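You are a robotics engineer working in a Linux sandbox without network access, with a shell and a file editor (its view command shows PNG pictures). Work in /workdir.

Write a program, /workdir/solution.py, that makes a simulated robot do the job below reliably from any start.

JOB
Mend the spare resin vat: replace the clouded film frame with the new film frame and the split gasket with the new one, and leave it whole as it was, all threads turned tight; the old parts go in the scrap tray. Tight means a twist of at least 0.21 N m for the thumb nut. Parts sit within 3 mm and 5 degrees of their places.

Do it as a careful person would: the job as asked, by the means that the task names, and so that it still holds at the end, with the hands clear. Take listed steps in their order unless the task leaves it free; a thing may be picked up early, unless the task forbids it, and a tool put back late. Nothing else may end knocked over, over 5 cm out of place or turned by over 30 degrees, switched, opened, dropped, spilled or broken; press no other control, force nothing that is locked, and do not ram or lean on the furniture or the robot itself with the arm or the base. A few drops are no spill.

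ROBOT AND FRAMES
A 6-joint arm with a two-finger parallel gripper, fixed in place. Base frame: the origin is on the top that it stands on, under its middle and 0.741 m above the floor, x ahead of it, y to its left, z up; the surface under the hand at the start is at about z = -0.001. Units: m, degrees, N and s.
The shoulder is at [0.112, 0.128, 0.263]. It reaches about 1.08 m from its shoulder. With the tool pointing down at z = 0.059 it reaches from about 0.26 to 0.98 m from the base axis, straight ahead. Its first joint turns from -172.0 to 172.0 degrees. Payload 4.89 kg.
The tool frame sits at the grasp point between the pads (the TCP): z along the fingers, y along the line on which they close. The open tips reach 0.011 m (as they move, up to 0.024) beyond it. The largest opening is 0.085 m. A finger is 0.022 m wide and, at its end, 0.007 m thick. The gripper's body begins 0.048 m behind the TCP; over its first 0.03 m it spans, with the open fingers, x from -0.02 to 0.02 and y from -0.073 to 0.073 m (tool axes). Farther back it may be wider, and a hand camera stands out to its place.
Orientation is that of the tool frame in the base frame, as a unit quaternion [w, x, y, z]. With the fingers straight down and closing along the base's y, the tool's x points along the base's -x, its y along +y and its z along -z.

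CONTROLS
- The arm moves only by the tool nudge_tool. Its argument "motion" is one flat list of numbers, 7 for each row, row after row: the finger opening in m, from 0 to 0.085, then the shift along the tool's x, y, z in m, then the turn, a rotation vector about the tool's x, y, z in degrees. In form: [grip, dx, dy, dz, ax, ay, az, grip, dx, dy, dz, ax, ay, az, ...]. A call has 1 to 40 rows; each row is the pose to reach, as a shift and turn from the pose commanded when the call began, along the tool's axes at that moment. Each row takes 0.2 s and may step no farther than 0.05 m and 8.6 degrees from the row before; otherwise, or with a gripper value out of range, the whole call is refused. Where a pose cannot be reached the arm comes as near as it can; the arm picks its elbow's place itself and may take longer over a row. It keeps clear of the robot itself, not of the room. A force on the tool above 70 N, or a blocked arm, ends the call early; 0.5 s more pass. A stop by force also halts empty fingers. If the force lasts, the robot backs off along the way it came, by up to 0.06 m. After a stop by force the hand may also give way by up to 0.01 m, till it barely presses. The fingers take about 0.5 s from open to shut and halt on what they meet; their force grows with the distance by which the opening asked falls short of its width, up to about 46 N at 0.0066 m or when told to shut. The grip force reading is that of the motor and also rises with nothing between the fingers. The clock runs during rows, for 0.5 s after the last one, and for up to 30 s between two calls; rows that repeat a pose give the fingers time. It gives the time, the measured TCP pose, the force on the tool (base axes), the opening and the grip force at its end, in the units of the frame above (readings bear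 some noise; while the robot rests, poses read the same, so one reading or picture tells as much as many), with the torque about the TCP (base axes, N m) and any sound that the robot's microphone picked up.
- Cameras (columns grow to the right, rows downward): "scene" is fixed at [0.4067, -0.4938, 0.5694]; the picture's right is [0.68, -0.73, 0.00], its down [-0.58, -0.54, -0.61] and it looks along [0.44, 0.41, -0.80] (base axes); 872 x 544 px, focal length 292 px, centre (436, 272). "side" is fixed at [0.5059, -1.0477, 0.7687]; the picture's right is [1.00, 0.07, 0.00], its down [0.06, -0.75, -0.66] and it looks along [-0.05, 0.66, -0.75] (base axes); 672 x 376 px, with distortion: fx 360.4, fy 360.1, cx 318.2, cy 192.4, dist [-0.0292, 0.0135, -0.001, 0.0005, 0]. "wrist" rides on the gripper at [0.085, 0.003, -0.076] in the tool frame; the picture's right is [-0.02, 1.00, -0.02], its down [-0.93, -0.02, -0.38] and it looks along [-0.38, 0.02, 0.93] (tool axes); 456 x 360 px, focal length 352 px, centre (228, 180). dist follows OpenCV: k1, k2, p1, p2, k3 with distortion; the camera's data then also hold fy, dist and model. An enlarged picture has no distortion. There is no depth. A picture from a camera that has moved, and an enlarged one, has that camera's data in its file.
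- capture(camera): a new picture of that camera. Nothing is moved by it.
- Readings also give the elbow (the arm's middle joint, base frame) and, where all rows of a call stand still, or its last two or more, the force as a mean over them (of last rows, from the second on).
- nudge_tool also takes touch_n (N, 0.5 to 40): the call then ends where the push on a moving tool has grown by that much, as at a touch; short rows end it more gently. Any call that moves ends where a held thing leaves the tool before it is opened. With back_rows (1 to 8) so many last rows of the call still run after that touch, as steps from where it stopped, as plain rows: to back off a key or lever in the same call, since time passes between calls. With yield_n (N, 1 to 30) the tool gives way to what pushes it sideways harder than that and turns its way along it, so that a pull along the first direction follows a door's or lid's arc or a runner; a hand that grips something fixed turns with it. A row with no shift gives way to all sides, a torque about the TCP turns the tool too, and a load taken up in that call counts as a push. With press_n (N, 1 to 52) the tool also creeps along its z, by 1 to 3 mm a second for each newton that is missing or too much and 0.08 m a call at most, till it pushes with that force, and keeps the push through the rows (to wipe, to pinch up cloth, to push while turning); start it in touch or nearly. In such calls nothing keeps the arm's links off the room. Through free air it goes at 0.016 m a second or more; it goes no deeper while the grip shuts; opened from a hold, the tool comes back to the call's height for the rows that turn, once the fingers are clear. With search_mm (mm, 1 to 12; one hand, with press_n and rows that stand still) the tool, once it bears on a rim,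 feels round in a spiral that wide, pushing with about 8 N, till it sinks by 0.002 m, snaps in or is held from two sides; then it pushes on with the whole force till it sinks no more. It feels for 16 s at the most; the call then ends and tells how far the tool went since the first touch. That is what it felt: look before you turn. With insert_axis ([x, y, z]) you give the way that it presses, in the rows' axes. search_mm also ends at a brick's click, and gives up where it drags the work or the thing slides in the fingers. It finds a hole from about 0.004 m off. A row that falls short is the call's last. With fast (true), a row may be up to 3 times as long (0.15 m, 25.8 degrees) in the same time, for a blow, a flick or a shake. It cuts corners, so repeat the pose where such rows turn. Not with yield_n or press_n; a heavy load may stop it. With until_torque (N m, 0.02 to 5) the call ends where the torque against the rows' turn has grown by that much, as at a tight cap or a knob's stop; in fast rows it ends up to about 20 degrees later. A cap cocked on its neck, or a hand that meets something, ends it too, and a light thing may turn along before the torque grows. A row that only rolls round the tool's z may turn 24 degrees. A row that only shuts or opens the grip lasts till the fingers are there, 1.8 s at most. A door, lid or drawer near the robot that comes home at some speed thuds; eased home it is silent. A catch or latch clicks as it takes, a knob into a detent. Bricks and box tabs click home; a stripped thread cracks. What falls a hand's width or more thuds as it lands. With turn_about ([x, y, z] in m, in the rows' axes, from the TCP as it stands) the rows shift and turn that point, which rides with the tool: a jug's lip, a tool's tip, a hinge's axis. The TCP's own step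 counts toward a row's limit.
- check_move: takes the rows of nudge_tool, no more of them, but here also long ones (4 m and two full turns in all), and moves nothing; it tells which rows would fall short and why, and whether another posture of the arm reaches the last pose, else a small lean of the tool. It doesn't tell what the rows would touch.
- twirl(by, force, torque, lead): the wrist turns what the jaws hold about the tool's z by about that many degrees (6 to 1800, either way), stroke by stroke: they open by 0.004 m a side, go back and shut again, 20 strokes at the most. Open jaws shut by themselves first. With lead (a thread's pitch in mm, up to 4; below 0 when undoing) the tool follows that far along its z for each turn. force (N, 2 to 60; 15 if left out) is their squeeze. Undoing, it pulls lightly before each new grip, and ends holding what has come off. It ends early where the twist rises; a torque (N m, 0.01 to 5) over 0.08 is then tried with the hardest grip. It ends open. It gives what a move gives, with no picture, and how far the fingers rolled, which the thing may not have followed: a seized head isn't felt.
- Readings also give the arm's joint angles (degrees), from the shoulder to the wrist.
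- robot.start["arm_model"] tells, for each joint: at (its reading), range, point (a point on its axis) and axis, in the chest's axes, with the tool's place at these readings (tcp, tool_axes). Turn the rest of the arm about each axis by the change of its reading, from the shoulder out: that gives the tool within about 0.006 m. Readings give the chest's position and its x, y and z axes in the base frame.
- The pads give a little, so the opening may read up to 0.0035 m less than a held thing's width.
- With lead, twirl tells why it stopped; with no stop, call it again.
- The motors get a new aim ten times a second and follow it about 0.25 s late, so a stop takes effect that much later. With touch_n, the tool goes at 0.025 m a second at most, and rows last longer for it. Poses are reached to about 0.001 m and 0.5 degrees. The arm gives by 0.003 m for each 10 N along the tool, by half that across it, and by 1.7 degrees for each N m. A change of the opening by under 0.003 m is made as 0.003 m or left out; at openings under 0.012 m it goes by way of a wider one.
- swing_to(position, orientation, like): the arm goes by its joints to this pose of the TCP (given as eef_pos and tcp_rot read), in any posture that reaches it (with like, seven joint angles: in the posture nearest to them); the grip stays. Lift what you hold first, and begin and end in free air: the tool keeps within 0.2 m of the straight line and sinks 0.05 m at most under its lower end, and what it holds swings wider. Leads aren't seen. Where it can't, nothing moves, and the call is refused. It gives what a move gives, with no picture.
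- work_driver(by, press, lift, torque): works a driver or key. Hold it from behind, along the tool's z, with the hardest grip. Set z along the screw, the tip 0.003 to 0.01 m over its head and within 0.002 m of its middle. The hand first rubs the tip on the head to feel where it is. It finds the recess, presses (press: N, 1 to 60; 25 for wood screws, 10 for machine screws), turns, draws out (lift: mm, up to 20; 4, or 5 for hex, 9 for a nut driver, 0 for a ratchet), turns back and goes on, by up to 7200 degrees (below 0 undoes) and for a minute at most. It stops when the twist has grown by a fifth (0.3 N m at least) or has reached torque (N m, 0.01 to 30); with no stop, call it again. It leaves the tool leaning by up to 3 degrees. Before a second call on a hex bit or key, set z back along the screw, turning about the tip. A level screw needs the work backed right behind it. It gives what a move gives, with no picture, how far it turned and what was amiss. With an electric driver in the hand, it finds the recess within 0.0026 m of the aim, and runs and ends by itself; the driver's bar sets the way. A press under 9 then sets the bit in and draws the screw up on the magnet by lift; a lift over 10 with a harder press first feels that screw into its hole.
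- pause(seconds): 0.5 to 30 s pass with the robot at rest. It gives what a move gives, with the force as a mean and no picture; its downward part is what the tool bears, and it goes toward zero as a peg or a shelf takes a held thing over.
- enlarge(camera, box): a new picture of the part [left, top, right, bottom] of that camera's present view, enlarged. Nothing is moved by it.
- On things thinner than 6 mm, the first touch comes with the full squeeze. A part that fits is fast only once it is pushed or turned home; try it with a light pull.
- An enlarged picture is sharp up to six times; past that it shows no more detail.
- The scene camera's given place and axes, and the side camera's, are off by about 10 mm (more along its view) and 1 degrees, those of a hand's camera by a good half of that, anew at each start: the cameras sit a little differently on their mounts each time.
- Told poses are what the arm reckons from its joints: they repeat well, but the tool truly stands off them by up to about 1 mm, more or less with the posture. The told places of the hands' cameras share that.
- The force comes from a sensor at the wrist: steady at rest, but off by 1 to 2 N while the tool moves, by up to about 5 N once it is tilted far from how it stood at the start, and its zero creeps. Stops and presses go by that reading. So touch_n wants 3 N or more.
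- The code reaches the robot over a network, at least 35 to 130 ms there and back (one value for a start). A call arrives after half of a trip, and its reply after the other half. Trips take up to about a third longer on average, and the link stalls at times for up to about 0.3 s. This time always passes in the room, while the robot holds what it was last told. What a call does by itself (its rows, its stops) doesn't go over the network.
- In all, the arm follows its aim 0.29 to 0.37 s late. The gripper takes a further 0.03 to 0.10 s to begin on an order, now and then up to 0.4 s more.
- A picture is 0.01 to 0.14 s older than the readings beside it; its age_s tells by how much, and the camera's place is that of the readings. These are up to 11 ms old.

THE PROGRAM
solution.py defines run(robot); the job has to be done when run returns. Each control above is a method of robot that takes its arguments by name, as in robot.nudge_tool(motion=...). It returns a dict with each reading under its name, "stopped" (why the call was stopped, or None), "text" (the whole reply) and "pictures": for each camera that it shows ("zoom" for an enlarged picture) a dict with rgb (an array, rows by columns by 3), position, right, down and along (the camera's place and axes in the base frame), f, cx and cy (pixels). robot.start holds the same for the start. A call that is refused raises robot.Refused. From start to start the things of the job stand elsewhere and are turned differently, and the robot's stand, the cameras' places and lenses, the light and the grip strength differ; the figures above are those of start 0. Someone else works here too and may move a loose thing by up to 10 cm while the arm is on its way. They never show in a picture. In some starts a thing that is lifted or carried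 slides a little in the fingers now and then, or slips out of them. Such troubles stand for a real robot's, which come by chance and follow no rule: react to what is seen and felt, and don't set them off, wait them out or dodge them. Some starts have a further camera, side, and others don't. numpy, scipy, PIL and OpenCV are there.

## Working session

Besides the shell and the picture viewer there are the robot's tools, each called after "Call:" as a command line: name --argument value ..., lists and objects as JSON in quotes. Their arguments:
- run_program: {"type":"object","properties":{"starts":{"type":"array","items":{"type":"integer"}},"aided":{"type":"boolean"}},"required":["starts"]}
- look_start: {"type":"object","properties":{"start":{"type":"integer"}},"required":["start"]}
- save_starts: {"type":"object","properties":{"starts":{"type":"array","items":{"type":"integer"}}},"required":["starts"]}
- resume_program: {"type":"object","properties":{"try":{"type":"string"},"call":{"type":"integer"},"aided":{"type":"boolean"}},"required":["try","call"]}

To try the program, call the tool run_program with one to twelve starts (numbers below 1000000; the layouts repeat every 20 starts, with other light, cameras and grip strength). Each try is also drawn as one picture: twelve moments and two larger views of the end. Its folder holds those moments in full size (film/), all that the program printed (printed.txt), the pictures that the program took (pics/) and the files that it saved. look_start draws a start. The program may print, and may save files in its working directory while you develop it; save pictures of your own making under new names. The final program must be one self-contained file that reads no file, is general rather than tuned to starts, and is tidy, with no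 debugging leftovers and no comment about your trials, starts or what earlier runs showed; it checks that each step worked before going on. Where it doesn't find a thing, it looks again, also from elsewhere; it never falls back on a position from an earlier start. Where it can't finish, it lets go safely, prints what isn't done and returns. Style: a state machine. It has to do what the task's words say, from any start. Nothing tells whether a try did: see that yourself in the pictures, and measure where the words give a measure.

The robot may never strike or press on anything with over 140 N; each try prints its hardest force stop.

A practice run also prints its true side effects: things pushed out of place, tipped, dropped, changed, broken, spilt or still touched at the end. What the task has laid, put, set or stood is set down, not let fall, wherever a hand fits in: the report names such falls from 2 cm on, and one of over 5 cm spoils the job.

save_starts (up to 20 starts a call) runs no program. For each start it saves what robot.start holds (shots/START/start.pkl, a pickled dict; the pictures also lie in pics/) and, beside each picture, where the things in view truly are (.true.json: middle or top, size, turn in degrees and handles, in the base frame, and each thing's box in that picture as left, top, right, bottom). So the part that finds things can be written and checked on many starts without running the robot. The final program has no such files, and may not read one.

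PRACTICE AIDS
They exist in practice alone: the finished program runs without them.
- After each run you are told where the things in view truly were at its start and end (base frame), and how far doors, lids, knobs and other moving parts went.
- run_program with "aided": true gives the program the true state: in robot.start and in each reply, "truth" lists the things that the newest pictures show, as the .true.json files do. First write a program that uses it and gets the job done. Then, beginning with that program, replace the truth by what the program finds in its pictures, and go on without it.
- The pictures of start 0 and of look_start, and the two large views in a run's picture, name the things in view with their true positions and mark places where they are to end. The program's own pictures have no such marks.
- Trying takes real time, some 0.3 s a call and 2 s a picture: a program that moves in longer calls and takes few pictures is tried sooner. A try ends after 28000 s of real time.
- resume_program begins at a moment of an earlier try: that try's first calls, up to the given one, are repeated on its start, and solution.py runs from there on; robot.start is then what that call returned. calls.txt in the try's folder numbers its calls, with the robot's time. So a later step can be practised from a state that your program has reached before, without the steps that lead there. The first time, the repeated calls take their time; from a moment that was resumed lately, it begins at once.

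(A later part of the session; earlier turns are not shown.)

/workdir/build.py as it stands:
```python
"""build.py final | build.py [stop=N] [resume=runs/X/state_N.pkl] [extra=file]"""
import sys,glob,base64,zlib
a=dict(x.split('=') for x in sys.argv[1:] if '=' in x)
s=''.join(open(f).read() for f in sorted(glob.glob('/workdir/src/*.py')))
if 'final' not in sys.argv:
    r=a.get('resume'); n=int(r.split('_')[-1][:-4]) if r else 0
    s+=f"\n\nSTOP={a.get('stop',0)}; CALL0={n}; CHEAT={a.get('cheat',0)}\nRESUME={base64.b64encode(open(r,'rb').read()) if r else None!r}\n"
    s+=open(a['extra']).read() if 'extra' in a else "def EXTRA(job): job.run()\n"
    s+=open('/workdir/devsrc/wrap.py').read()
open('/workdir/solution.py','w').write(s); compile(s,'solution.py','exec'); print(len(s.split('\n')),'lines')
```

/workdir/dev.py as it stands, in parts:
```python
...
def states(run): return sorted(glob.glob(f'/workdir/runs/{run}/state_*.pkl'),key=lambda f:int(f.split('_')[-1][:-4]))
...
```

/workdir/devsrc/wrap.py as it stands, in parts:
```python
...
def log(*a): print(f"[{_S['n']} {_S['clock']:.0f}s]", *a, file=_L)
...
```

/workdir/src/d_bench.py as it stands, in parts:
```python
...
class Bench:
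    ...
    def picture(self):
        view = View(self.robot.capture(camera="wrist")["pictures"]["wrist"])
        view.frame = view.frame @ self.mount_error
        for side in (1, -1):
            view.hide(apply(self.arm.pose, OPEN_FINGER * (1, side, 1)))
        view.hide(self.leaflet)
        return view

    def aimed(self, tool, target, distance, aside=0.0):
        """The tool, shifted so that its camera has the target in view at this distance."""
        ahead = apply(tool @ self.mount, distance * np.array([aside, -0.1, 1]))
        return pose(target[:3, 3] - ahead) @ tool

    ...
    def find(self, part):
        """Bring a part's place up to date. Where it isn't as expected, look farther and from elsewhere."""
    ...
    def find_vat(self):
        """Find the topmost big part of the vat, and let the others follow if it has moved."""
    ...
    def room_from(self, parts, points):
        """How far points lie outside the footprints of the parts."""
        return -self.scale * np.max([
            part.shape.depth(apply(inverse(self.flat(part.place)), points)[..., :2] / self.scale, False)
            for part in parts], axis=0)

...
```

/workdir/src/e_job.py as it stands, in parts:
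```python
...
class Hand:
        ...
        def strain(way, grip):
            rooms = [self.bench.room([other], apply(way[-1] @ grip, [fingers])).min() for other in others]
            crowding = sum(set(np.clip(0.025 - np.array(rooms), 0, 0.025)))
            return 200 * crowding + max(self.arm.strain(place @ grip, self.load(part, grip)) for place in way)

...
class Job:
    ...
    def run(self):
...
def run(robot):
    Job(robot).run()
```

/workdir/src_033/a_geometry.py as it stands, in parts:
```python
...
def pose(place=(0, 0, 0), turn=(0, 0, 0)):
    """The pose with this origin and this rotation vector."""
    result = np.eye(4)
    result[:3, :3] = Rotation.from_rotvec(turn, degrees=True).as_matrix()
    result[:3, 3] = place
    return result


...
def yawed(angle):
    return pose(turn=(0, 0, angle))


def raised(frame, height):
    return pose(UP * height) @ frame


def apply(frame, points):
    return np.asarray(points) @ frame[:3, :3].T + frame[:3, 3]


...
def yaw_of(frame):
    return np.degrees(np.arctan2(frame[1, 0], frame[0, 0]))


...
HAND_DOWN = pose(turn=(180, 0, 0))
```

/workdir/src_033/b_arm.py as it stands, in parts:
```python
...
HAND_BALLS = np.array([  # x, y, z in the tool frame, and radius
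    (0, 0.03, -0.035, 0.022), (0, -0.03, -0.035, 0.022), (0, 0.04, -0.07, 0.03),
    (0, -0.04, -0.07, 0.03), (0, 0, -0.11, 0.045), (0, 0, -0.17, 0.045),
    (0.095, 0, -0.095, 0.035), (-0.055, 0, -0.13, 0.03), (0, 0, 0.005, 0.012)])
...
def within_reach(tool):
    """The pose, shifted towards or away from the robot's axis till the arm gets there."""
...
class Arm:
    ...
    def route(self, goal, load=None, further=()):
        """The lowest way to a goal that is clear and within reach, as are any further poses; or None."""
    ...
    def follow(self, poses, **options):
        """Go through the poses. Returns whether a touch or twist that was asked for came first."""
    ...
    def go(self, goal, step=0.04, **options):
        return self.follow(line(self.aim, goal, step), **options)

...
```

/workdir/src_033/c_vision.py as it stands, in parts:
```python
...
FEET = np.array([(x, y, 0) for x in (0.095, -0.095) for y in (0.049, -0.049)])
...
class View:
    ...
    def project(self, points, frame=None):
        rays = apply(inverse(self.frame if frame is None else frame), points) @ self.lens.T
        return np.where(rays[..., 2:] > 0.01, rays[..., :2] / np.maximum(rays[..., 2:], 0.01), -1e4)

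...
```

View /workdir/tmp/m.png

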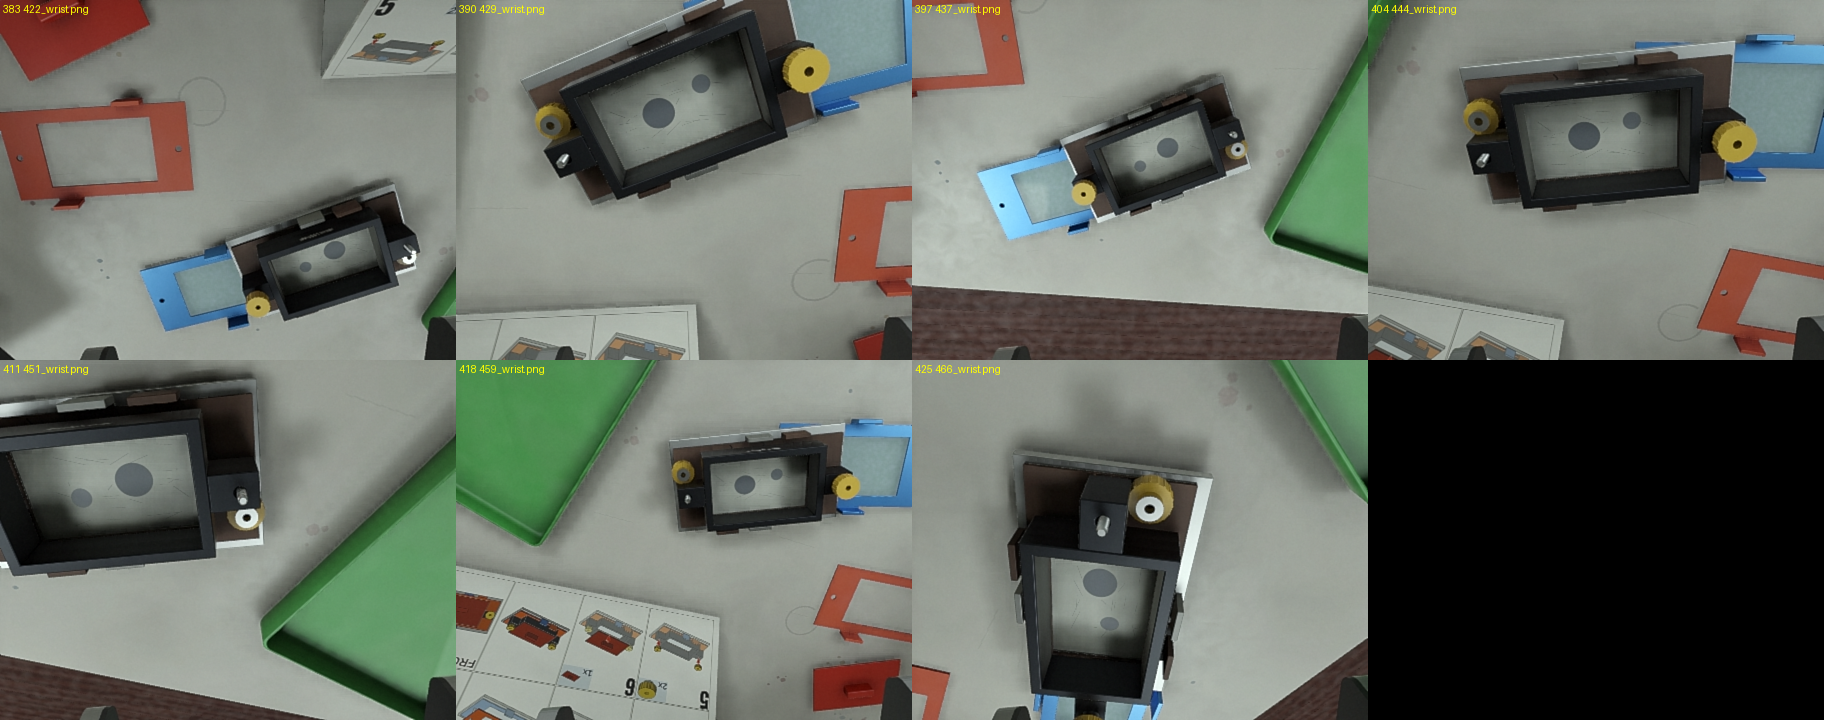

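```bash
cd /workdir && ./lf 034_start92 367 375 | cut -c1-150 | grep "p 0"; ./lf 034_start72 0 1035 | cut -c1-130 | grep -v '\] \. \|RECOVER\|swing\|tray' | sed -n '8,200p'; for f in runs/03[34]*/log.txt; do grep -B14 "SETBACK.*left the tool" $f | grep "plan\|left the tool; the\|left the tool; t" | grep -v SETBACK | sed -E 's/grip.*//; s/j6.*stopped/stopped/; s/: the held.*//' | tr '\n' ' ' | sed "s|^|$f |"; echo; done | grep plan | cut -c1-420
```

```text
[368 366s] . p 0 {'seconds': 0.5} [0.2613, 0.5826, 0.0934] j6 -167.8 F [0.62, -7.48, 1.84] T [-0.17, -0.12, -0.05] w 0.0259 
[370 368s] . p 0 {'seconds': 0.5} [0.2604, 0.5853, 0.096] j6 -168.0 F [-1.7, 0.82, -0.17] T [0.12, 0.15, 0.01] w 0.0259 
[372 370s] . p 0 {'seconds': 0.5} [0.261, 0.5846, 0.0984] j6 -167.9 F [0.02, -0.11, 1.07] T [-0.01, -0.02, 0.0] w 0.0259 
[374 372s] . p 0 {'seconds': 0.5} [0.2603, 0.5851, 0.1024] j6 -167.8 F [-0.11, -0.04, -0.7] T [0.01, -0.01, -0.02] w 0.0259 
[80 70s] found dust cover (168.7,413.7,47.9 y60.6 t5.2) 
[82 70s] plan dust cover grip (-0.0,-0.0,37.2 y180.0 t0.0) goal (-142.9,411.9,1.2 y80.6 t0.0) strain [0.0, 0.0]
[91 91s] lowered dust cover -0.9
[93 94s] STATE stand the vat free
[100 105s] found vat body (171.8,412.5,19.6 y61.0 t5.2) 
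[102 105s] plan vat body grip (-45.6,-42.1,42.7 y180.0 t0.0) goal (217.1,501.9,17.4 y60.6 t0.0) strain [0.0, 0.0]
[146 165s] found vat body (215.5,504.6,19.9 y62.2 t4.4) 
[268 208s] found new frame (164.7,385.2,4.4 y62.2 t1.1) 
[268 208s] STATE take the first nut off
[278 223s] found vat body (215.1,504.5,19.7 y62.1 t4.1) 
[285 232s] found thumb nut (255.9,584.3,55.7 y0.0 t2.4) 
[287 232s] plan thumb nut grip (0.0,0.0,29.6 y0.0 t0.0) goal (255.9,584.3,55.7 y0.0 t2.4) strain [0.0, 0.0]
[386 397s] plan thumb nut grip (0.0,0.0,29.6 y0.0 t0.0) goal (367.1,576.9,1.2 y-177.3 t0.0) strain [np.float64(0.9), 0.0]
[390 411s] lowered thumb nut 1.2
[392 413s] STATE take the second nut off
[416 445s] found vat body (241.9,499.4,19.5 y76.5 t4.4) 
[423 454s] found thumb nut (218.3,412.6,55.6 y-0.0 t1.9) 
[425 454s] plan thumb nut grip (0.0,0.0,29.6 y0.0 t0.0) goal (218.3,412.6,55.6 y-0.0 t1.9) strain [0.0, 0.0]
[478 543s] SETBACK take_off the fingers lost the thumb nut
[480 545s] STATE take the second nut off
[505 582s] found vat body (223.3,542.9,19.3 y83.5 t4.1) 
[512 591s] found thumb nut (210.8,453.9,59.8 y0.0 t3.1) 
[514 591s] plan thumb nut grip (0.0,0.0,29.6 y0.0 t0.0) goal (210.8,453.9,59.8 y0.0 t3.1) strain [0.0, 0.0]
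[556 651s] plan thumb nut grip (0.0,0.0,29.6 y0.0 t0.0) goal (327.1,536.9,1.2 y179.7 t0.0) strain [np.float64(0.9), 0.0]
[560 665s] lowered thumb nut 1.1
[562 668s] STATE take the body off
[586 698s] found vat body (211.4,543.7,19.3 y93.3 t4.4) 
[588 698s] plan vat body grip (-0.0,42.1,42.7 y180.0 t0.0) goal (407.1,456.9,1.2 y53.3 t0.0) strain [0.0, 0.0]
[598 720s] lowered vat body -2.5
[600 723s] STATE scrap the split gasket
[613 739s] found split gasket (211.8,543.4,17.7 y93.8 t4.4) 
[615 739s] plan split gasket grip (-39.5,-56.8,30.6 y180.0 t0.0) goal (410.5,813.3,4.2 y37.1 t0.0) strain [0.0, 0.0]
[624 760s] lowered split gasket -0.6
[632 768s] STATE scrap the clouded frame
[645 786s] found clouded frame (211.7,542.7,15.8 y93.9 t4.2) 
[647 786s] plan clouded frame grip (-0.0,56.8,30.6 y180.0 t0.0) goal (485.9,714.2,4.2 y37.1 t0.0) strain [0.0, 0.0]
[656 809s] lowered clouded frame 1.2
[664 818s] STATE free the new parts
[671 828s] found carrier (212.9,543.2,9.9 y94.7 t5.8) 
[673 828s] plan carrier grip (-45.6,50.2,26.5 y180.0 t0.0) goal (222.1,626.9,1.2 y90.9 t0.0) strain [0.0, 0.0]
[684 849s] SETBACK free_vat stopped in row 1: the held thing left the tool; the commanded pose is now the measured one
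[686 851s] STATE free the new parts
[707 885s] found carrier (226.2,634.5,9.4 y96.4 t5.3) 
[709 885s] plan carrier grip (-45.6,50.2,26.5 y180.0 t0.0) goal (222.1,626.9,1.2 y91.7 t0.0) strain [0.0, 0.0]
[716 898s] SETBACK free_vat stopped in row 1: the held thing left the tool; the commanded pose is now the measured one
[718 900s] STATE free the new parts
[718 900s] STATE fit the new frame
[739 933s] found carrier (222.2,635.9,5.0 y99.1 t4.7) 
[760 963s] found new frame (249.7,518.1,3.8 y100.1 t1.1) 
[762 963s] plan new frame grip (0.0,56.8,30.6 y0.0 t0.0) goal (221.4,635.8,15.1 y-80.9 t4.7) strain [0.0, 0.0]
[772 980s] SETBACK put_on the new frame is held fast
[774 983s] STATE fit the new frame
[774 983s] STATE fit the new frame
[828 1005s] found new frame (250.8,520.0,8.4 y101.4 t3.8) 
[843 1005s] plan new frame grip (0.0,56.8,30.6 y0.0 t0.0) goal (-242.9,211.9,1.2 y36.4 t0.0) strain [0.0, 0.0]
[850 1023s] SETBACK take_off stopped in row 7: the held thing left the tool; the commanded pose is now the measured one
[850 1023s] SETBACK put_on stopped in row 7: the held thing left the tool; the commanded pose is now the measured one
[852 1026s] STATE fit the new frame
[852 1026s] STATE fit the new frame
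[896 1053s] found new frame (251.5,522.4,7.3 y103.3 t4.2) 
[923 1053s] plan new frame grip (0.0,56.8,30.6 y0.0 t0.0) goal (-207.9,201.9,1.2 y38.3 t0.0) strain [0.0, 0.0]
[937 1078s] SETBACK take_off stopped in row 13: the held thing left the tool; the commanded pose is now the measured one
[937 1078s] SETBACK put_on stopped in row 13: the held thing left the tool; the commanded pose is now the measured one
[957 1102s] found new frame (81.9,538.5,1.2 y171.0 t0.0) 
[957 1102s] STATE fit the new frame
[957 1102s] STATE fit the new frame
[966 1112s] found new frame (82.0,538.8,1.2 y170.8 t0.0) 
[968 1112s] plan new frame grip (0.0,56.8,30.6 y0.0 t0.0) goal (147.1,456.9,1.2 y150.8 t0.0) strain [np.float64(2.39), 0.0]
[981 1139s] lowered new frame 8.8
[1007 1178s] SETBACK put_on the carrier is not to be seen
[1009 1188s] STATE fit the new frame
[1033 1224s] SETBACK put_on the carrier is not to be seen
runs/033_start43/log.txt [509 742s]  plan thumb nut  [515 753s]     . n 21 {'touch_n': 7} [0.469, -0.0364, 0.0587] stopped in row 9 
runs/033_start45/log.txt [424 579s]  plan new gasket  [432 597s]     . n 22  [0.5123, -0.1216, 0.1005] stopped in row 22 [494 676s]  plan new gasket  [500 687s]     . n 20 {'touch_n': 7} [0.4278, 0.0249, 0.0711] stopped in row 13 
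runs/033_start49/log.txt [315 441s]  plan vat body  [321 453s]     . n 16 {'touch_n': 10} [0.6683, 0.0042, 0.0858] stopped in row 10 
runs/033_start52/log.txt [813 1082s]  plan carrier  [820 1096s]     . n 19  [0.2487, 0.4613, 0.076] stopped in row 9 [911 1230s]  plan new frame  [917 1244s]     . n 21 {'touch_n': 7} [0.2809, 0.352, 0.0964] stopped in row 17 
runs/034_start71/log.txt [716 1016s]  plan dust cover  [722 1025s]     . n 21 {'touch_n': 7} [0.08, 0.3836, 0.0989] stopped in row 17 [762 1052s]  plan dust cover  [770 1065s]     . n 13  [0.1744, 0.3382, 0.119] stopped in row 4 
runs/034_start72/log.txt [673 828s]  plan carrier  [684 849s]     . n 1  [0.1777, 0.5892, 0.0603] stopped in row 1 [709 885s]  plan carrier  [716 898s]     . n 3  [0.181, 0.5845, 0.0369] stopped in row 1 [843 1005s]  plan new frame  [850 1023s]     . n 19 {'touch_n': 7} [0.1945, 0.5126, 0.0633] stopped in row 7 [923 1053s]  plan new frame  [937 1078s]     . n 22  [0.0059, 0.4841, 0.1118] stopped in row 13 
runs/034_start78/log.txt [483 625s]  plan vat body  [489 636s]     . n 20 {'touch_n': 10} [0.2794, -0.5529, 0.0791] stopped in row 11 
```

```bash
cd /workdir && cat tmp/x7.py; cat > tmp/x8.py <<'E'
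def EXTRA(job):
    job.states=job.states[:1]; job.run()
    b,arm=job.bench,job.arm
    b.find(b.cover); b.find_vat()
    fr=b.new_frame
    feet=apply(b.carrier.place,b.scale*FEET)
    foot=feet[np.argmin(b.room_from([fr],feet))]
    log('foot',foot,_T.get('vat carrier'),_T.get('new film frame'))
    tgt=pose((foot[0],foot[1],b.table+.008))
    n=0
    for yaw in range(0,360,30):
        for lean in (55,45,35):
            tool=yawed(yaw_of(b.carrier.place)+yaw)@HAND_DOWN@pose(turn=(0,lean,0))
            tool=b.aimed(tool,tgt,.24)
            tool=raised(tool,max(0,b.table+.075-tool[2,3]))
            pts=apply(tool,HAND_BALLS[:,:3])
            if b.room_from([b.carrier],pts).min()<.05 or arm.strain(tool)>2: continue
            up=raised(arm.aim,max(0,.2-arm.aim[2,3]))
            arm.go(within_reach(up))
            hi=within_reach(raised(tool,.2-tool[2,3]))
            way=arm.route(hi,further=[tool])
            if not way: continue
            arm.follow(way); arm.go(tool)
            v=b.picture(); u,w=v.project(tgt[:3,3])
            r=job.robot.enlarge(camera='wrist',box=[int(max(0,u-75)),int(max(0,w-35)),int(min(456,u+75)),int(min(360,w+35))])
            cv2.imwrite(f'z{n}_{yaw}_{lean}.png',np.asarray(r['pictures']['zoom']['rgb'])[...,::-1]); n+=1
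            break
E
python3 build.py extra=tmp/x8.py
```

```text
def EXTRA(job):
    b,h,a=job.bench,job.hand,job.arm
    a.reading=job.robot.start; a.aim=a.pose
    f=b.new_frame; f.place=level((.2765,-.7784,b.table+.001),92.1); s=b.scale
    edge=s*np.array([0,-PLATE_HALF[1],0])
    tip=lambda t: f.place@pose(edge,(t,0,0))@pose(-edge)
    g=cheapest((c+max(a.strain(tip(t)@g) for t in(0,20)),g) for c,g in h.grips(f,[f.hold]))[0][1]
    h.take(f,g)
    def show(t):
        job.robot.capture(camera='wrist'); job.robot.capture(camera='scene')
        print(t,a.width,a.reading['contact_force'],a.reading['wrist_torque'],*[(x['centre'],x['yaw'],x['tilt']) for n in('vat carrier','new film frame') for x in _T.get(n,[]) if 'centre' in x])
    last=0
    for t in (0,6,12,18,24,30,36,42):
        way=[tip(u)@g for u in np.linspace(last,t,4)[1:]]
        if job.robot.check_move(motion=a.rows(way)).get('would fall short'): print('short',t); break
        a.follow(way); show(t); last=t
    a.follow([tip(u)@g for u in np.linspace(last,2,16)[1:]]); show(0); h.let_go()
1553 lines
```

Call:
run_program --starts '[12,7]' --aided true

```text
start 12: the program ran to its end; ended at 96 s after 105 calls; force stops 0; side effects: none; picture: runs/035_start12/film.png
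truly, at the start (base frame, m): vat carrier middle [0.183, 0.399, 0.035], turned 60.0 degrees; new film frame middle [0.129, 0.284, 0.015], turned 64.0 degrees; new gasket middle [-0.006, 0.352, 0.011], turned 60.0 degrees; vat body middle [0.182, 0.4, 0.038], turned 60.0 degrees; dust cover middle [0.18, 0.402, 0.061], turned 60.0 degrees; thumb nut middle [0.136, 0.322, 0.065], turned 24.0 degrees; thumb nut middle [0.226, 0.478, 0.064], turned -63.0 degrees; clouded film frame middle [0.183, 0.399, 0.026], turned 60.0 degrees; split gasket middle [0.183, 0.399, 0.029], turned 60.0 degrees; scrap tray top [0.449, 0.762, 0.004], turned 37.0 degrees; leaflet middle [0.083, 0.824, 0.128], turned 59.0 degrees
truly, at the end (base frame, m): vat carrier middle [0.17, 0.412, 0.035], turned 61.0 degrees; new film frame middle [0.119, 0.296, 0.014], turned 64.0 degrees; new gasket middle [-0.006, 0.352, 0.011], turned 60.0 degrees; vat body middle [0.169, 0.413, 0.038], turned 61.0 degrees; dust cover middle [0.167, 0.415, 0.061], turned 61.0 degrees; thumb nut middle [0.124, 0.335, 0.065], turned 25.0 degrees; thumb nut middle [0.212, 0.492, 0.064], turned -62.0 degrees; clouded film frame middle [0.17, 0.412, 0.026], turned 61.0 degrees; split gasket middle [0.17, 0.412, 0.029], turned 61.0 degrees; scrap tray top [0.449, 0.762, 0.004], turned 37.0 degrees
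The vat is mended.

start 7: the program ran to its end; ended at 86 s after 92 calls; force stops 0; side effects: none; picture: runs/035_start7/film.png
truly, at the start (base frame, m): vat carrier middle [0.344, -0.841, 0.034], turned 43.0 degrees; new film frame middle [0.293, -0.821, 0.009], turned 89.0 degrees; new gasket middle [0.113, -0.826, 0.008], turned 90.0 degrees; vat body middle [0.344, -0.84, 0.038], turned 43.0 degrees; dust cover middle [0.343, -0.84, 0.061], turned 43.0 degrees; thumb nut middle [0.279, -0.9, 0.061], turned -114.0 degrees; thumb nut middle [0.405, -0.781, 0.065], turned 47.0 degrees; clouded film frame middle [0.346, -0.841, 0.028], turned 43.0 degrees; split gasket middle [0.345, -0.841, 0.03], turned 43.0 degrees; scrap tray top [0.237, -0.434, 0.002], turned -104.0 degrees; scrap tray middle [0.237, -0.434, 0.014], turned -104.0 degrees
truly, at the end (base frame, m): vat carrier middle [0.344, -0.841, 0.034], turned 43.0 degrees; new film frame middle [0.293, -0.821, 0.009], turned 89.0 degrees; new gasket middle [0.113, -0.826, 0.008], turned 90.0 degrees; vat body middle [0.344, -0.84, 0.038], turned 43.0 degrees; dust cover middle [0.343, -0.84, 0.061], turned 43.0 degrees; thumb nut middle [0.279, -0.9, 0.061], turned -114.0 degrees; thumb nut middle [0.405, -0.781, 0.065], turned 47.0 degrees; clouded film frame middle [0.346, -0.841, 0.028], turned 43.0 degrees; split gasket middle [0.345, -0.841, 0.03], turned 43.0 degrees; scrap tray top [0.237, -0.434, 0.002], turned -104.0 degrees; leaflet middle [-0.104, -0.616, 0.141], turned 86.0 degrees; scrap tray middle [0.237, -0.434, 0.014], turned -104.0 degrees
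The vat is mended.
```

```bash
cd /workdir && ls runs/035_start12 runs/035_start7 && cat tmp/x8.py && wc -l src/*.py
```

```text
runs/035_start12:
calls.txt
case_75.pkl
case_82.pkl
film
film.png
log.txt
pics
printed.txt
solution.py
state_0.pkl
z0_90_55.png
z1_120_55.png

runs/035_start7:
calls.txt
case_74.pkl
case_80.pkl
film
film.png
log.txt
pics
printed.txt
solution.py
state_0.pkl
z0_240_55.png
z1_270_35.png
def EXTRA(job):
    job.states=job.states[:1]; job.run()
    b,arm=job.bench,job.arm
    b.find(b.cover); b.find_vat()
    fr=b.new_frame
    feet=apply(b.carrier.place,b.scale*FEET)
    foot=feet[np.argmin(b.room_from([fr],feet))]
    log('foot',foot,_T.get('vat carrier'),_T.get('new film frame'))
    tgt=pose((foot[0],foot[1],b.table+.008))
    n=0
    for yaw in range(0,360,30):
        for lean in (55,45,35):
            tool=yawed(yaw_of(b.carrier.place)+yaw)@HAND_DOWN@pose(turn=(0,lean,0))
            tool=b.aimed(tool,tgt,.24)
            tool=raised(tool,max(0,b.table+.075-tool[2,3]))
            pts=apply(tool,HAND_BALLS[:,:3])
            if b.room_from([b.carrier],pts).min()<.05 or arm.strain(tool)>2: continue
            up=raised(arm.aim,max(0,.2-arm.aim[2,3]))
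            arm.go(within_reach(up))
            hi=within_reach(raised(tool,.2-tool[2,3]))
            way=arm.route(hi,further=[tool])
            if not way: continue
            arm.follow(way); arm.go(tool)
            v=b.picture(); u,w=v.project(tgt[:3,3])
            r=job.robot.enlarge(camera='wrist',box=[int(max(0,u-75)),int(max(0,w-35)),int(min(456,u+75)),int(min(360,w+35))])
            cv2.imwrite(f'z{n}_{yaw}_{lean}.png',np.asarray(r['pictures']['zoom']['rgb'])[...,::-1]); n+=1
            break
   85 src/a_geometry.py
  225 src/b_arm.py
  309 src/c_vision.py
  348 src/d_bench.py
  466 src/e_job.py
 1433 total
```

```bash
cd /workdir && cat src/e_job.py
```

```text
# ---------------------------------------------------------------------------- hand

THREAD_PITCH = 0.001
TIGHT = 0.35


class Hand:
    """Takes, carries, sets down and turns the parts."""

    def __init__(self, arm, bench):
        self.arm, self.bench = arm, bench
        self.held = self.grip = None

    def grips(self, part, holds=None):
        """The ways to hold a part, as (cost, pose of the tool in the part's frame)."""
        x, y, z = part.hold
        yaws, leans = ((0, 90, 180, 270), [0]) if part.shape.round else ((0, 180), (0, 12, -12, 24, 32))
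        options = []
        for hold, yaw, lean in itertools.product(holds or {(x, y, z), (-x, -y, z)}, yaws, leans):
            tip = self.bench.scale * np.array(hold) + UP * 0.011 * np.sin(np.radians(abs(lean)))
            options.append((abs(lean) / 10, level(tip, yaw) @ HAND_DOWN @ pose(turn=(0, lean, 0)) @ pose(-UP * FINGERTIP)))
        return options

    def load(self, part, grip):
        return apply(inverse(grip), self.bench.scale * part.shape.points[::2])

    def aloft(self, place):
        """A part's pose, raised till it passes over the vat."""
        return raised(place, max(0.01, self.bench.table + 0.08 * self.bench.scale - place[2, 3]))

    def way_down(self, part, goal):
        """The poses by which a part nears a place: from above, or sideways under the robot's stand."""
        hover, outline = self.aloft(goal), self.bench.scale * part.shape.points
        asides = (pose(0.01 * step * outward(goal)) for step in itertools.count())
        aside = next(shift for shift in asides if STAND.query(apply(shift @ hover, outline))[0].min() > 0.022)
        if not aside[:3, 3].any():
            return [hover]
        low = raised(goal, (STAND.mins[2] + self.bench.table + TRAY.height) / 2 - goal[2, 3])
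        return [aside @ hover, aside @ low, low]

    def plan(self, part, goals, grips=None, near=None):
        """The grip and the goal, out of (cost, pose) options, that suit the arm best.

        With near, the fingers should end close to that place.
        """
        def strain(way, grip):
            rooms = [self.bench.room([other], apply(way[-1] @ grip, [fingers])).min() for other in others]
            crowding = sum(set(np.clip(0.025 - np.array(rooms), 0, 0.025)))
            return 200 * crowding + max(self.arm.strain(place @ grip, self.load(part, grip)) for place in way)

        def feasible(way, grip):
            return self.arm.route(way[0] @ grip, further=[place @ grip for place in way[1:]])
        others = [other for other in self.bench.parts if other is not part]
        fingers = lattice([0], np.array([1, -1]) * (part.thickness / 2 + 0.008), [FINGERTIP])
        way_up = [self.aloft(part.place), part.place]
        grips = cheapest((cost + strain(way_up, grip), grip) for cost, grip in grips or self.grips(part))
        ways = [(cost, self.way_down(part, goal) + [goal]) for cost, goal in goals]
        options = [(cost + extra + strain(way, grip) + (0 if near is None else 40 * apart(way[-1] @ grip, near)),
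                    grip, way) for cost, grip in grips for extra, way in ways]
        for _, grip, way in cheapest(options)[:12]:
            if (self.held or feasible(way_up, grip)) and feasible(way, grip):
                return grip, way[-1]
        raise Setback(f"there is no way to move the {part.name}")

    def take(self, part, grip, slack=0.003):
        """Close the fingers on a part."""
        arm, tool = self.arm, part.place @ grip
        arm.opening = self.bench.scale * part.thickness + 0.01
        arm.travel(self.aloft(part.place) @ grip)
        arm.go(part.place @ pose(UP * min(0.03, arm.aim[2, 3] - tool[2, 3])) @ grip)
        if arm.feel(tool, 6) and arm.pose[2, 3] > tool[2, 3] + slack:
            raise Setback(f"the fingers met something on their way to the {part.name}")
        if abs(arm.grip(0) - self.bench.scale * part.thickness) > 0.003:
            raise Setback(f"the fingers did not get the {part.name}")

    def lift(self, part, grip):
        """Draw a gripped part up, clear of everything; one that is cocked on the studs is set straight."""
        arm, bench = self.arm, self.bench
        place = arm.aim @ inverse(grip)
        if part in bench.stack and not part.shape.round and tilt_of(inverse(bench.carrier.place) @ place) > 3:
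            place[:3, :3] = bench.same_way(bench.carrier.place, place)[:3, :3]
            arm.follow(line(arm.aim, place @ grip, turn_step=2))
        rise = self.aloft(place)[2, 3] - place[2, 3]
        if arm.feel(place @ pose(UP * rise) @ grip, 10 if part is bench.body else 7):
            arm.feel(place @ grip, 10)
            self.held = None
            raise Setback(f"the {part.name} is held fast")
        self.held, self.grip = part, grip
        for group in (bench.stack, bench.spares):
            if part in group:
                group.remove(part)

    def carry(self, goal):
        hover, *way = self.way_down(self.held, goal)
        self.arm.travel(hover @ self.grip, self.load(self.held, self.grip))
        for place in way:
            if self.arm.feel(place @ self.grip, 5):
                raise Setback(f"something is in the way of the {self.held.name}")
        if not self.holding():
            raise Setback(f"the {self.held.name} slipped out")

    def holding(self):
        return self.held is not None and self.arm.width > 0.5 * self.held.thickness

    def lower(self, goal):
        """Lower the held part till it bears on something. Returns how far above the goal that is."""
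        tool = goal @ self.grip
        if not self.arm.feel(raised(tool, -0.012), 7 if self.held is self.bench.body else 4, 0.0135):
            raise Setback(f"there is nothing under the {self.held.name}")
        return self.arm.pose[2, 3] - tool[2, 3]

    def set_down(self, goal):
        self.carry(goal)
        if self.lower(goal) > (0.024 if self.held in self.bench.worn else 0.014):
            raise Setback(f"something is in the way of the {self.held.name}")
        self.held.place = goal
        self.let_go()

    def feel_round(self):
        """Let the held part, which bears on a rim, search for its way in."""
        down = [float(value) for value in -self.arm.aim[2, :3]]
        self.arm.follow([self.arm.aim] * 3, press_n=4, search_mm=5, insert_axis=down)

    def insert(self, goal, slack):
        """Lower the held part into its seat, feeling for the way in if it stops short."""
        self.carry(goal)
        for attempt in range(3):
            if attempt:
                self.feel_round()
            if self.lower(goal) < slack:
                self.held.place = goal
                return
        raise Setback(f"the {self.held.name} does not go into its seat")

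    def let_go(self):
        """Open the fingers a little and draw them up."""
        arm, self.held = self.arm, None
        arm.grip(min(WIDE_OPEN, max(arm.opening, arm.width + 0.011)))
        height = self.bench.table + 0.085 * self.bench.scale + FINGERTIP
        arm.go(raised(arm.aim, max(0, height - arm.aim[2, 3])), 0.025)

    def drag(self, part, goal):
        """Tip the vat up on one foot, by its body or its bare carrier, and slide it to the goal."""
        bench, arm = self.bench, self.arm
        start, seat = bench.flat(bench.carrier.place), pose(bench.scale * np.array(part.seat))
        feet = bench.scale * FEET
        if bench.spares:
            tracks = np.array([apply(at, feet) for at in [start] + line(start, goal, 0.01)])
            feet = feet[np.argsort(-bench.room_from(bench.spares, tracks).min(axis=0))]
        foot = feet[0]
        depth = 0.008 if part is bench.body and foot[0] * foot[1] < 0 else part.hold[2]
        hold = (-0.045 * np.sign(foot[0]), -part.hold[1] * np.sign(foot[1]), depth)
        axis = unit(np.cross(hold - foot, UP))
        tip = pose(foot, axis * (16 if bench.trapped() else 3)) @ pose(-foot)
        grips = [(cost + max(arm.strain(at @ tip @ seat @ grip) for at in (start, goal)), grip)
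                 for cost, grip in self.grips(part, [hold])]
        grip, _ = self.plan(part, [(0, goal @ seat)], grips)
        self.take(part, grip, 0.007)
        for at in (start, goal):
            arm.follow(line(arm.aim, at @ tip @ seat @ grip, 0.007, 2))
        for tool in line(arm.aim, goal @ seat @ grip, 0.004, 2):
            if arm.reading["contact_force"][2] < 3:
                arm.follow([tool])
        bench.set_vat(goal)
        self.let_go()

    def swing(self):
        """The ends of the widest roll of the wrist that keeps the hand off the obstacles."""
        rolls = np.linspace(-ROLL_LIMIT, ROLL_LIMIT, 29)
        gaps = np.array([self.arm.gap(self.arm.aim @ yawed(roll - self.arm.roll)) for roll in rolls])
        runs, _ = ndimage.label(gaps >= min(0.012, np.median(gaps) - 0.001))
        return rolls[runs == 1 + np.argmax(np.bincount(runs)[1:])][[0, -1]]

    def regrip(self, nut, roll):
        """Open, roll the wrist and take the nut again."""
        arm, width = self.arm, self.bench.scale * nut.thickness
        arm.grip(width + 0.011)
        arm.roll_to(roll)
        arm.opening = 0
        arm.go(pose((nut.place[:3, 3] - arm.aim[:3, 3]) * (1, 1, 0)) @ arm.aim)
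        if abs(arm.width - width) > 0.003:
            raise Setback("the fingers lost the thumb nut")

    def on_thread(self):
        """Tell by a light pull whether the gripped nut is on its thread; a loose one ends clear of its stud."""
        arm, start = self.arm, self.arm.aim
        before = arm.force()[2]
        for rise in (0.0025, 0.005, 0.009):
            arm.go(raised(start, rise))
            if before - arm.force()[2] > 2.5:
                arm.go(start)
                return True
        return False

    def unscrew(self, nut):
        low, high = self.swing()
        for _ in range(int(12 * 360 / (high - low))):
            if not self.on_thread():
                return
            self.regrip(nut, high)
            self.arm.roll_to(low, THREAD_PITCH)
        raise Setback("the thumb nut does not come off")

    def start_thread(self, nut, goal):
        """Set the held nut on its stud and turn it under a light push till it takes the thread."""
        self.carry(goal)
        arm, (low, high) = self.arm, self.swing()
        for slack in (0.003, 0.003, 0):
            arm.roll_to(max(low, min(arm.roll, high - 120)))
            if self.lower(goal) > slack:
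                self.feel_round()
            arm.roll_to(min(high, arm.roll + 120), step=12, press_n=3)
            if self.on_thread():
                nut.place, self.held = arm.pose @ inverse(self.grip), None
                self.bench.stack.append(nut)
                return
        raise Setback("the thumb nut does not take the thread")

    def screw_down(self, nut):
        low, high = self.swing()
        for _ in range(int(12 * 360 / (high - low))):
            self.regrip(nut, low)
            if self.arm.roll_to(high, THREAD_PITCH, until_torque=0.15) and self.tighten(nut, low, high):
                return
        raise Setback("the thumb nut does not get tight")

    def tighten(self, nut, low, high):
        """Turn a seated nut in small steps. Returns whether the twist got as high as wanted."""
        self.regrip(nut, low)
        firm = 0
        for roll in np.arange(low + 8, high, 8):
            self.arm.roll_to(roll, THREAD_PITCH, 5)
            firm += self.arm.twist > TIGHT
            if firm == 3:
                return True
        return False


# ---------------------------------------------------------------------------- job

class Job:
    """The state machine. A state that meets a setback tidies up, and is entered again."""

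    ATTEMPTS = 5

    def __init__(self, robot):
        self.robot = robot
        self.arm = Arm(robot)
        self.bench = bench = Bench(robot, self.arm)
        self.hand = Hand(self.arm, bench)
        self.home = None
        self.states = [
            ("look the bench over", self.survey),
            ("take the cover off", self.take_off, bench.cover),
            ("stand the vat free", self.free_vat, bench.body),
            ("take the first nut off", self.take_off, bench.nuts[0]),
            ("take the second nut off", self.take_off, bench.nuts[1]),
            ("take the body off", self.take_off, bench.body),
            ("scrap the split gasket", self.scrap, bench.old_gasket),
            ("scrap the clouded frame", self.scrap, bench.old_frame),
            ("free the new parts", self.free_vat, bench.carrier),
            ("fit the new frame", self.put_on, bench.new_frame),
            ("fit the new gasket", self.put_on, bench.new_gasket),
            ("fit the body", self.put_on, bench.body),
            ("tighten the first nut", self.screw_on, bench.nuts[0]),
            ("tighten the second nut", self.screw_on, bench.nuts[1]),
            ("put the vat back", self.return_vat),
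            ("fit the cover", self.put_on, bench.cover)]
        self.state = 0

    def run(self):
        failures = 0
        while self.state < len(self.states):
            _, action, *arguments = self.states[self.state]
            try:
                if failures:
                    self.recover()
                action(*arguments)
                self.state, failures = self.state + 1, 0
            except (Setback, self.robot.Refused) as trouble:
                failures += 1
                if failures == self.ATTEMPTS:
                    self.give_up(trouble)
                    return
        print("The vat is mended.")

    def recover(self):
        """Get the hand empty and clear; a part that is still held is laid elsewhere on the table."""
        hand, part = self.hand, self.hand.held
        if part:
            part.place = self.bench.flat(self.arm.pose @ inverse(hand.grip))
        if hand.holding():
            places = [option for option in self.parking(part) if apart(option[1], part.place) > 0.03]
            hand.lift(part, hand.grip)
            hand.set_down(hand.plan(part, places, [(0, hand.grip)])[1])
        else:
            hand.let_go()
            if part:
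                self.bench.find(part)

    def give_up(self, trouble):
        with suppress(Setback, self.robot.Refused):
            self.recover()
        with suppress(Setback, self.robot.Refused):
            if self.hand.holding():
                self.hand.lower(self.bench.flat(self.arm.aim @ inverse(self.hand.grip)))
                self.hand.let_go()
        print(f"Stopped: {trouble}. Not done: {', '.join(s[0] for s in self.states[self.state:])}.")

    # -- where things can go

    def workable(self, carrier):
        """Whether the arm can turn both nuts of a vat that stands there."""
        return all(min(self.arm.strain(self.hand.aloft(self.bench.seat(nut, carrier)) @ grip)
                       for _, grip in self.hand.grips(nut)) < 1 for nut in self.bench.nuts)

    def work_place(self):
        """Where the vat has to go to be worked on, or None if it can stay."""
        bench = self.bench
        if not bench.trapped() and self.workable(bench.carrier.place):
            return None
        loose = [part for part in bench.parts if part not in bench.stack]
        places = bench.free_places(bench.carrier, loose, 0.018, (0, 3, -3, 7, -7, 15, -15, 30, -30))
        return next((place for _, place in places if self.workable(place)), None)

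    def neighbours(self, part):
        """What a parked part has to keep off: the other parts, the vat's way and a place for its body."""
        bench = self.bench
        others = [other for other in bench.parts if other is not part]
        for place in (self.work_place(), self.home if part is bench.cover else None):
            if place is not None:
                others += [replace(bench.carrier, place=at) for at in line(bench.flat(bench.carrier.place), place)]
        if part is not bench.body and bench.body in bench.stack and bench.spares:
            others += [replace(bench.body, place=place) for _, place in self.parking(bench.body)[:1]]
        return others

    def parked(self, part):
        outline = apply(part.place, self.bench.scale * part.shape.points[None])
        return self.bench.room(self.neighbours(part), outline).min() > 0.002

    def parking(self, part):
        """Where a part that comes off the vat can go, as (cost, pose)."""
        bench, others = self.bench, self.neighbours(part)
        if part in bench.worn:
            slots = [bench.tray @ yawed(side) @ level((0, 0.0615 * bench.scale, 0.003), turn)
                     for side in (0, 90, 180, 270) for turn in (0, 180)]
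            return [(400 * max(0, 0.11 - min(apart(slot, other.place) for other in others))
                     + 300 * max(0, 0.02 - bench.tray_margin(part, slot))
                     + 200 * max(0, 0.1 - STAND.query(opposite[:3, 3])[0]), slot)
                    for slot, opposite in zip(slots, slots[4:] + slots[:4])]
        if part.shape.round:
            return [(cost, place @ yawed(turn)) for cost, place in bench.free_places(part, others, 0.03, [0])
                    for turn in range(0, 360, 45)]
        return bench.free_places(part, others, 0.032, (0, 20, -20, 40, -40, 65, -65, 90))

    # -- the states

    def survey(self):
        self.arm.opening = WIDE_OPEN
        self.arm.go(within_reach(raised(self.arm.aim, max(0, 0.42 - self.arm.aim[2, 3]))))
        self.bench.survey()

    def take_off(self, part):
        bench, hand = self.bench, self.hand
        if self.parked(part):
            return
        for _, place in self.parking(part)[:1]:
            bench.check_room(place)
        if part in bench.stack:
            bench.find_vat()
        if part not in bench.stack or part in bench.nuts:
            bench.find(part)
        if part in bench.nuts:
            grip, _ = hand.plan(part, [(0, part.place)])
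            hand.take(part, grip)
            hand.unscrew(part)
            part.place = self.arm.aim @ inverse(grip)
            hand.lift(part, grip)
            _, goal = hand.plan(part, self.parking(part), [(0, grip)])
        else:
            grip, goal = hand.plan(part, self.parking(part))
            hand.take(part, grip)
            hand.lift(part, grip)
        hand.set_down(goal)

    def free_vat(self, handle):
        bench = self.bench
        goal = self.work_place()
        if goal is not None:
            bench.find_vat()
            if self.home is None:
                self.home = bench.flat(bench.carrier.place)
            trapped = bench.trapped()
            self.hand.drag(handle, goal)
            bench.find_vat()
            for part in trapped:
                bench.find(part)
        if not self.workable(bench.carrier.place):
            raise Setback("the vat is out of reach")
        if handle is bench.carrier and bench.trapped():
            raise Setback(f"the {bench.trapped()[0].name} is stuck under the carrier")

    def scrap(self, part):
        bench, hand = self.bench, self.hand
        if bench.in_tray(part):
            return
        if part in bench.stack:
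            bench.find_vat()
        else:
            bench.find(part)
        grip, goal = hand.plan(part, self.parking(part), near=bench.tray)
        hand.take(part, grip)
        hand.lift(part, grip)
        hand.set_down(goal)
        if not bench.in_tray(part):
            raise Setback(f"the {part.name} is not in the tray")

    def fetch(self, part):
        """Pick a loose part up. Returns the pose in which it is to go on the vat."""
        bench, hand = self.bench, self.hand
        if bench.overlaps_vat(part):
            self.take_off(part)
        bench.find_vat()
        bench.find(part)
        turns = range(0, 360, 90 if part.shape.round else 180)
        grip, goal = hand.plan(part, [(20 * (turn > 0 and part in (bench.body, bench.cover)), bench.seat(part) @ yawed(turn))
                                      for turn in turns])
        hand.take(part, grip)
        hand.lift(part, grip)
        return goal

    def put_on(self, part):
        bench = self.bench
        self.hand.insert(self.fetch(part), 0.002 if part is bench.cover else 0.012)
        self.hand.let_go()
        bench.find(part)
        if bench.off_seat(part) > (0.004 if part is bench.cover else 0.008):
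            raise Setback(f"the {part.name} is not in its seat")
        bench.stack.append(part)

    def screw_on(self, nut):
        bench, hand = self.bench, self.hand
        if nut in bench.stack:
            bench.find_vat()
            bench.find(nut)
            hand.take(nut, hand.plan(nut, [(0, nut.place)])[0])
        else:
            hand.start_thread(nut, raised(self.fetch(nut), 0.007 * bench.scale))
        hand.screw_down(nut)
        hand.let_go()

    def return_vat(self):
        bench = self.bench

        def at_home(place):
            return apart(place, self.home) < 0.035 and abs(wrap(yaw_of(place) - yaw_of(self.home))) < 20
        if self.home is not None and not at_home(bench.carrier.place):
            bench.find_vat()
            self.hand.drag(bench.body, self.home)
            bench.find_vat()


def run(robot):
    Job(robot).run()
```

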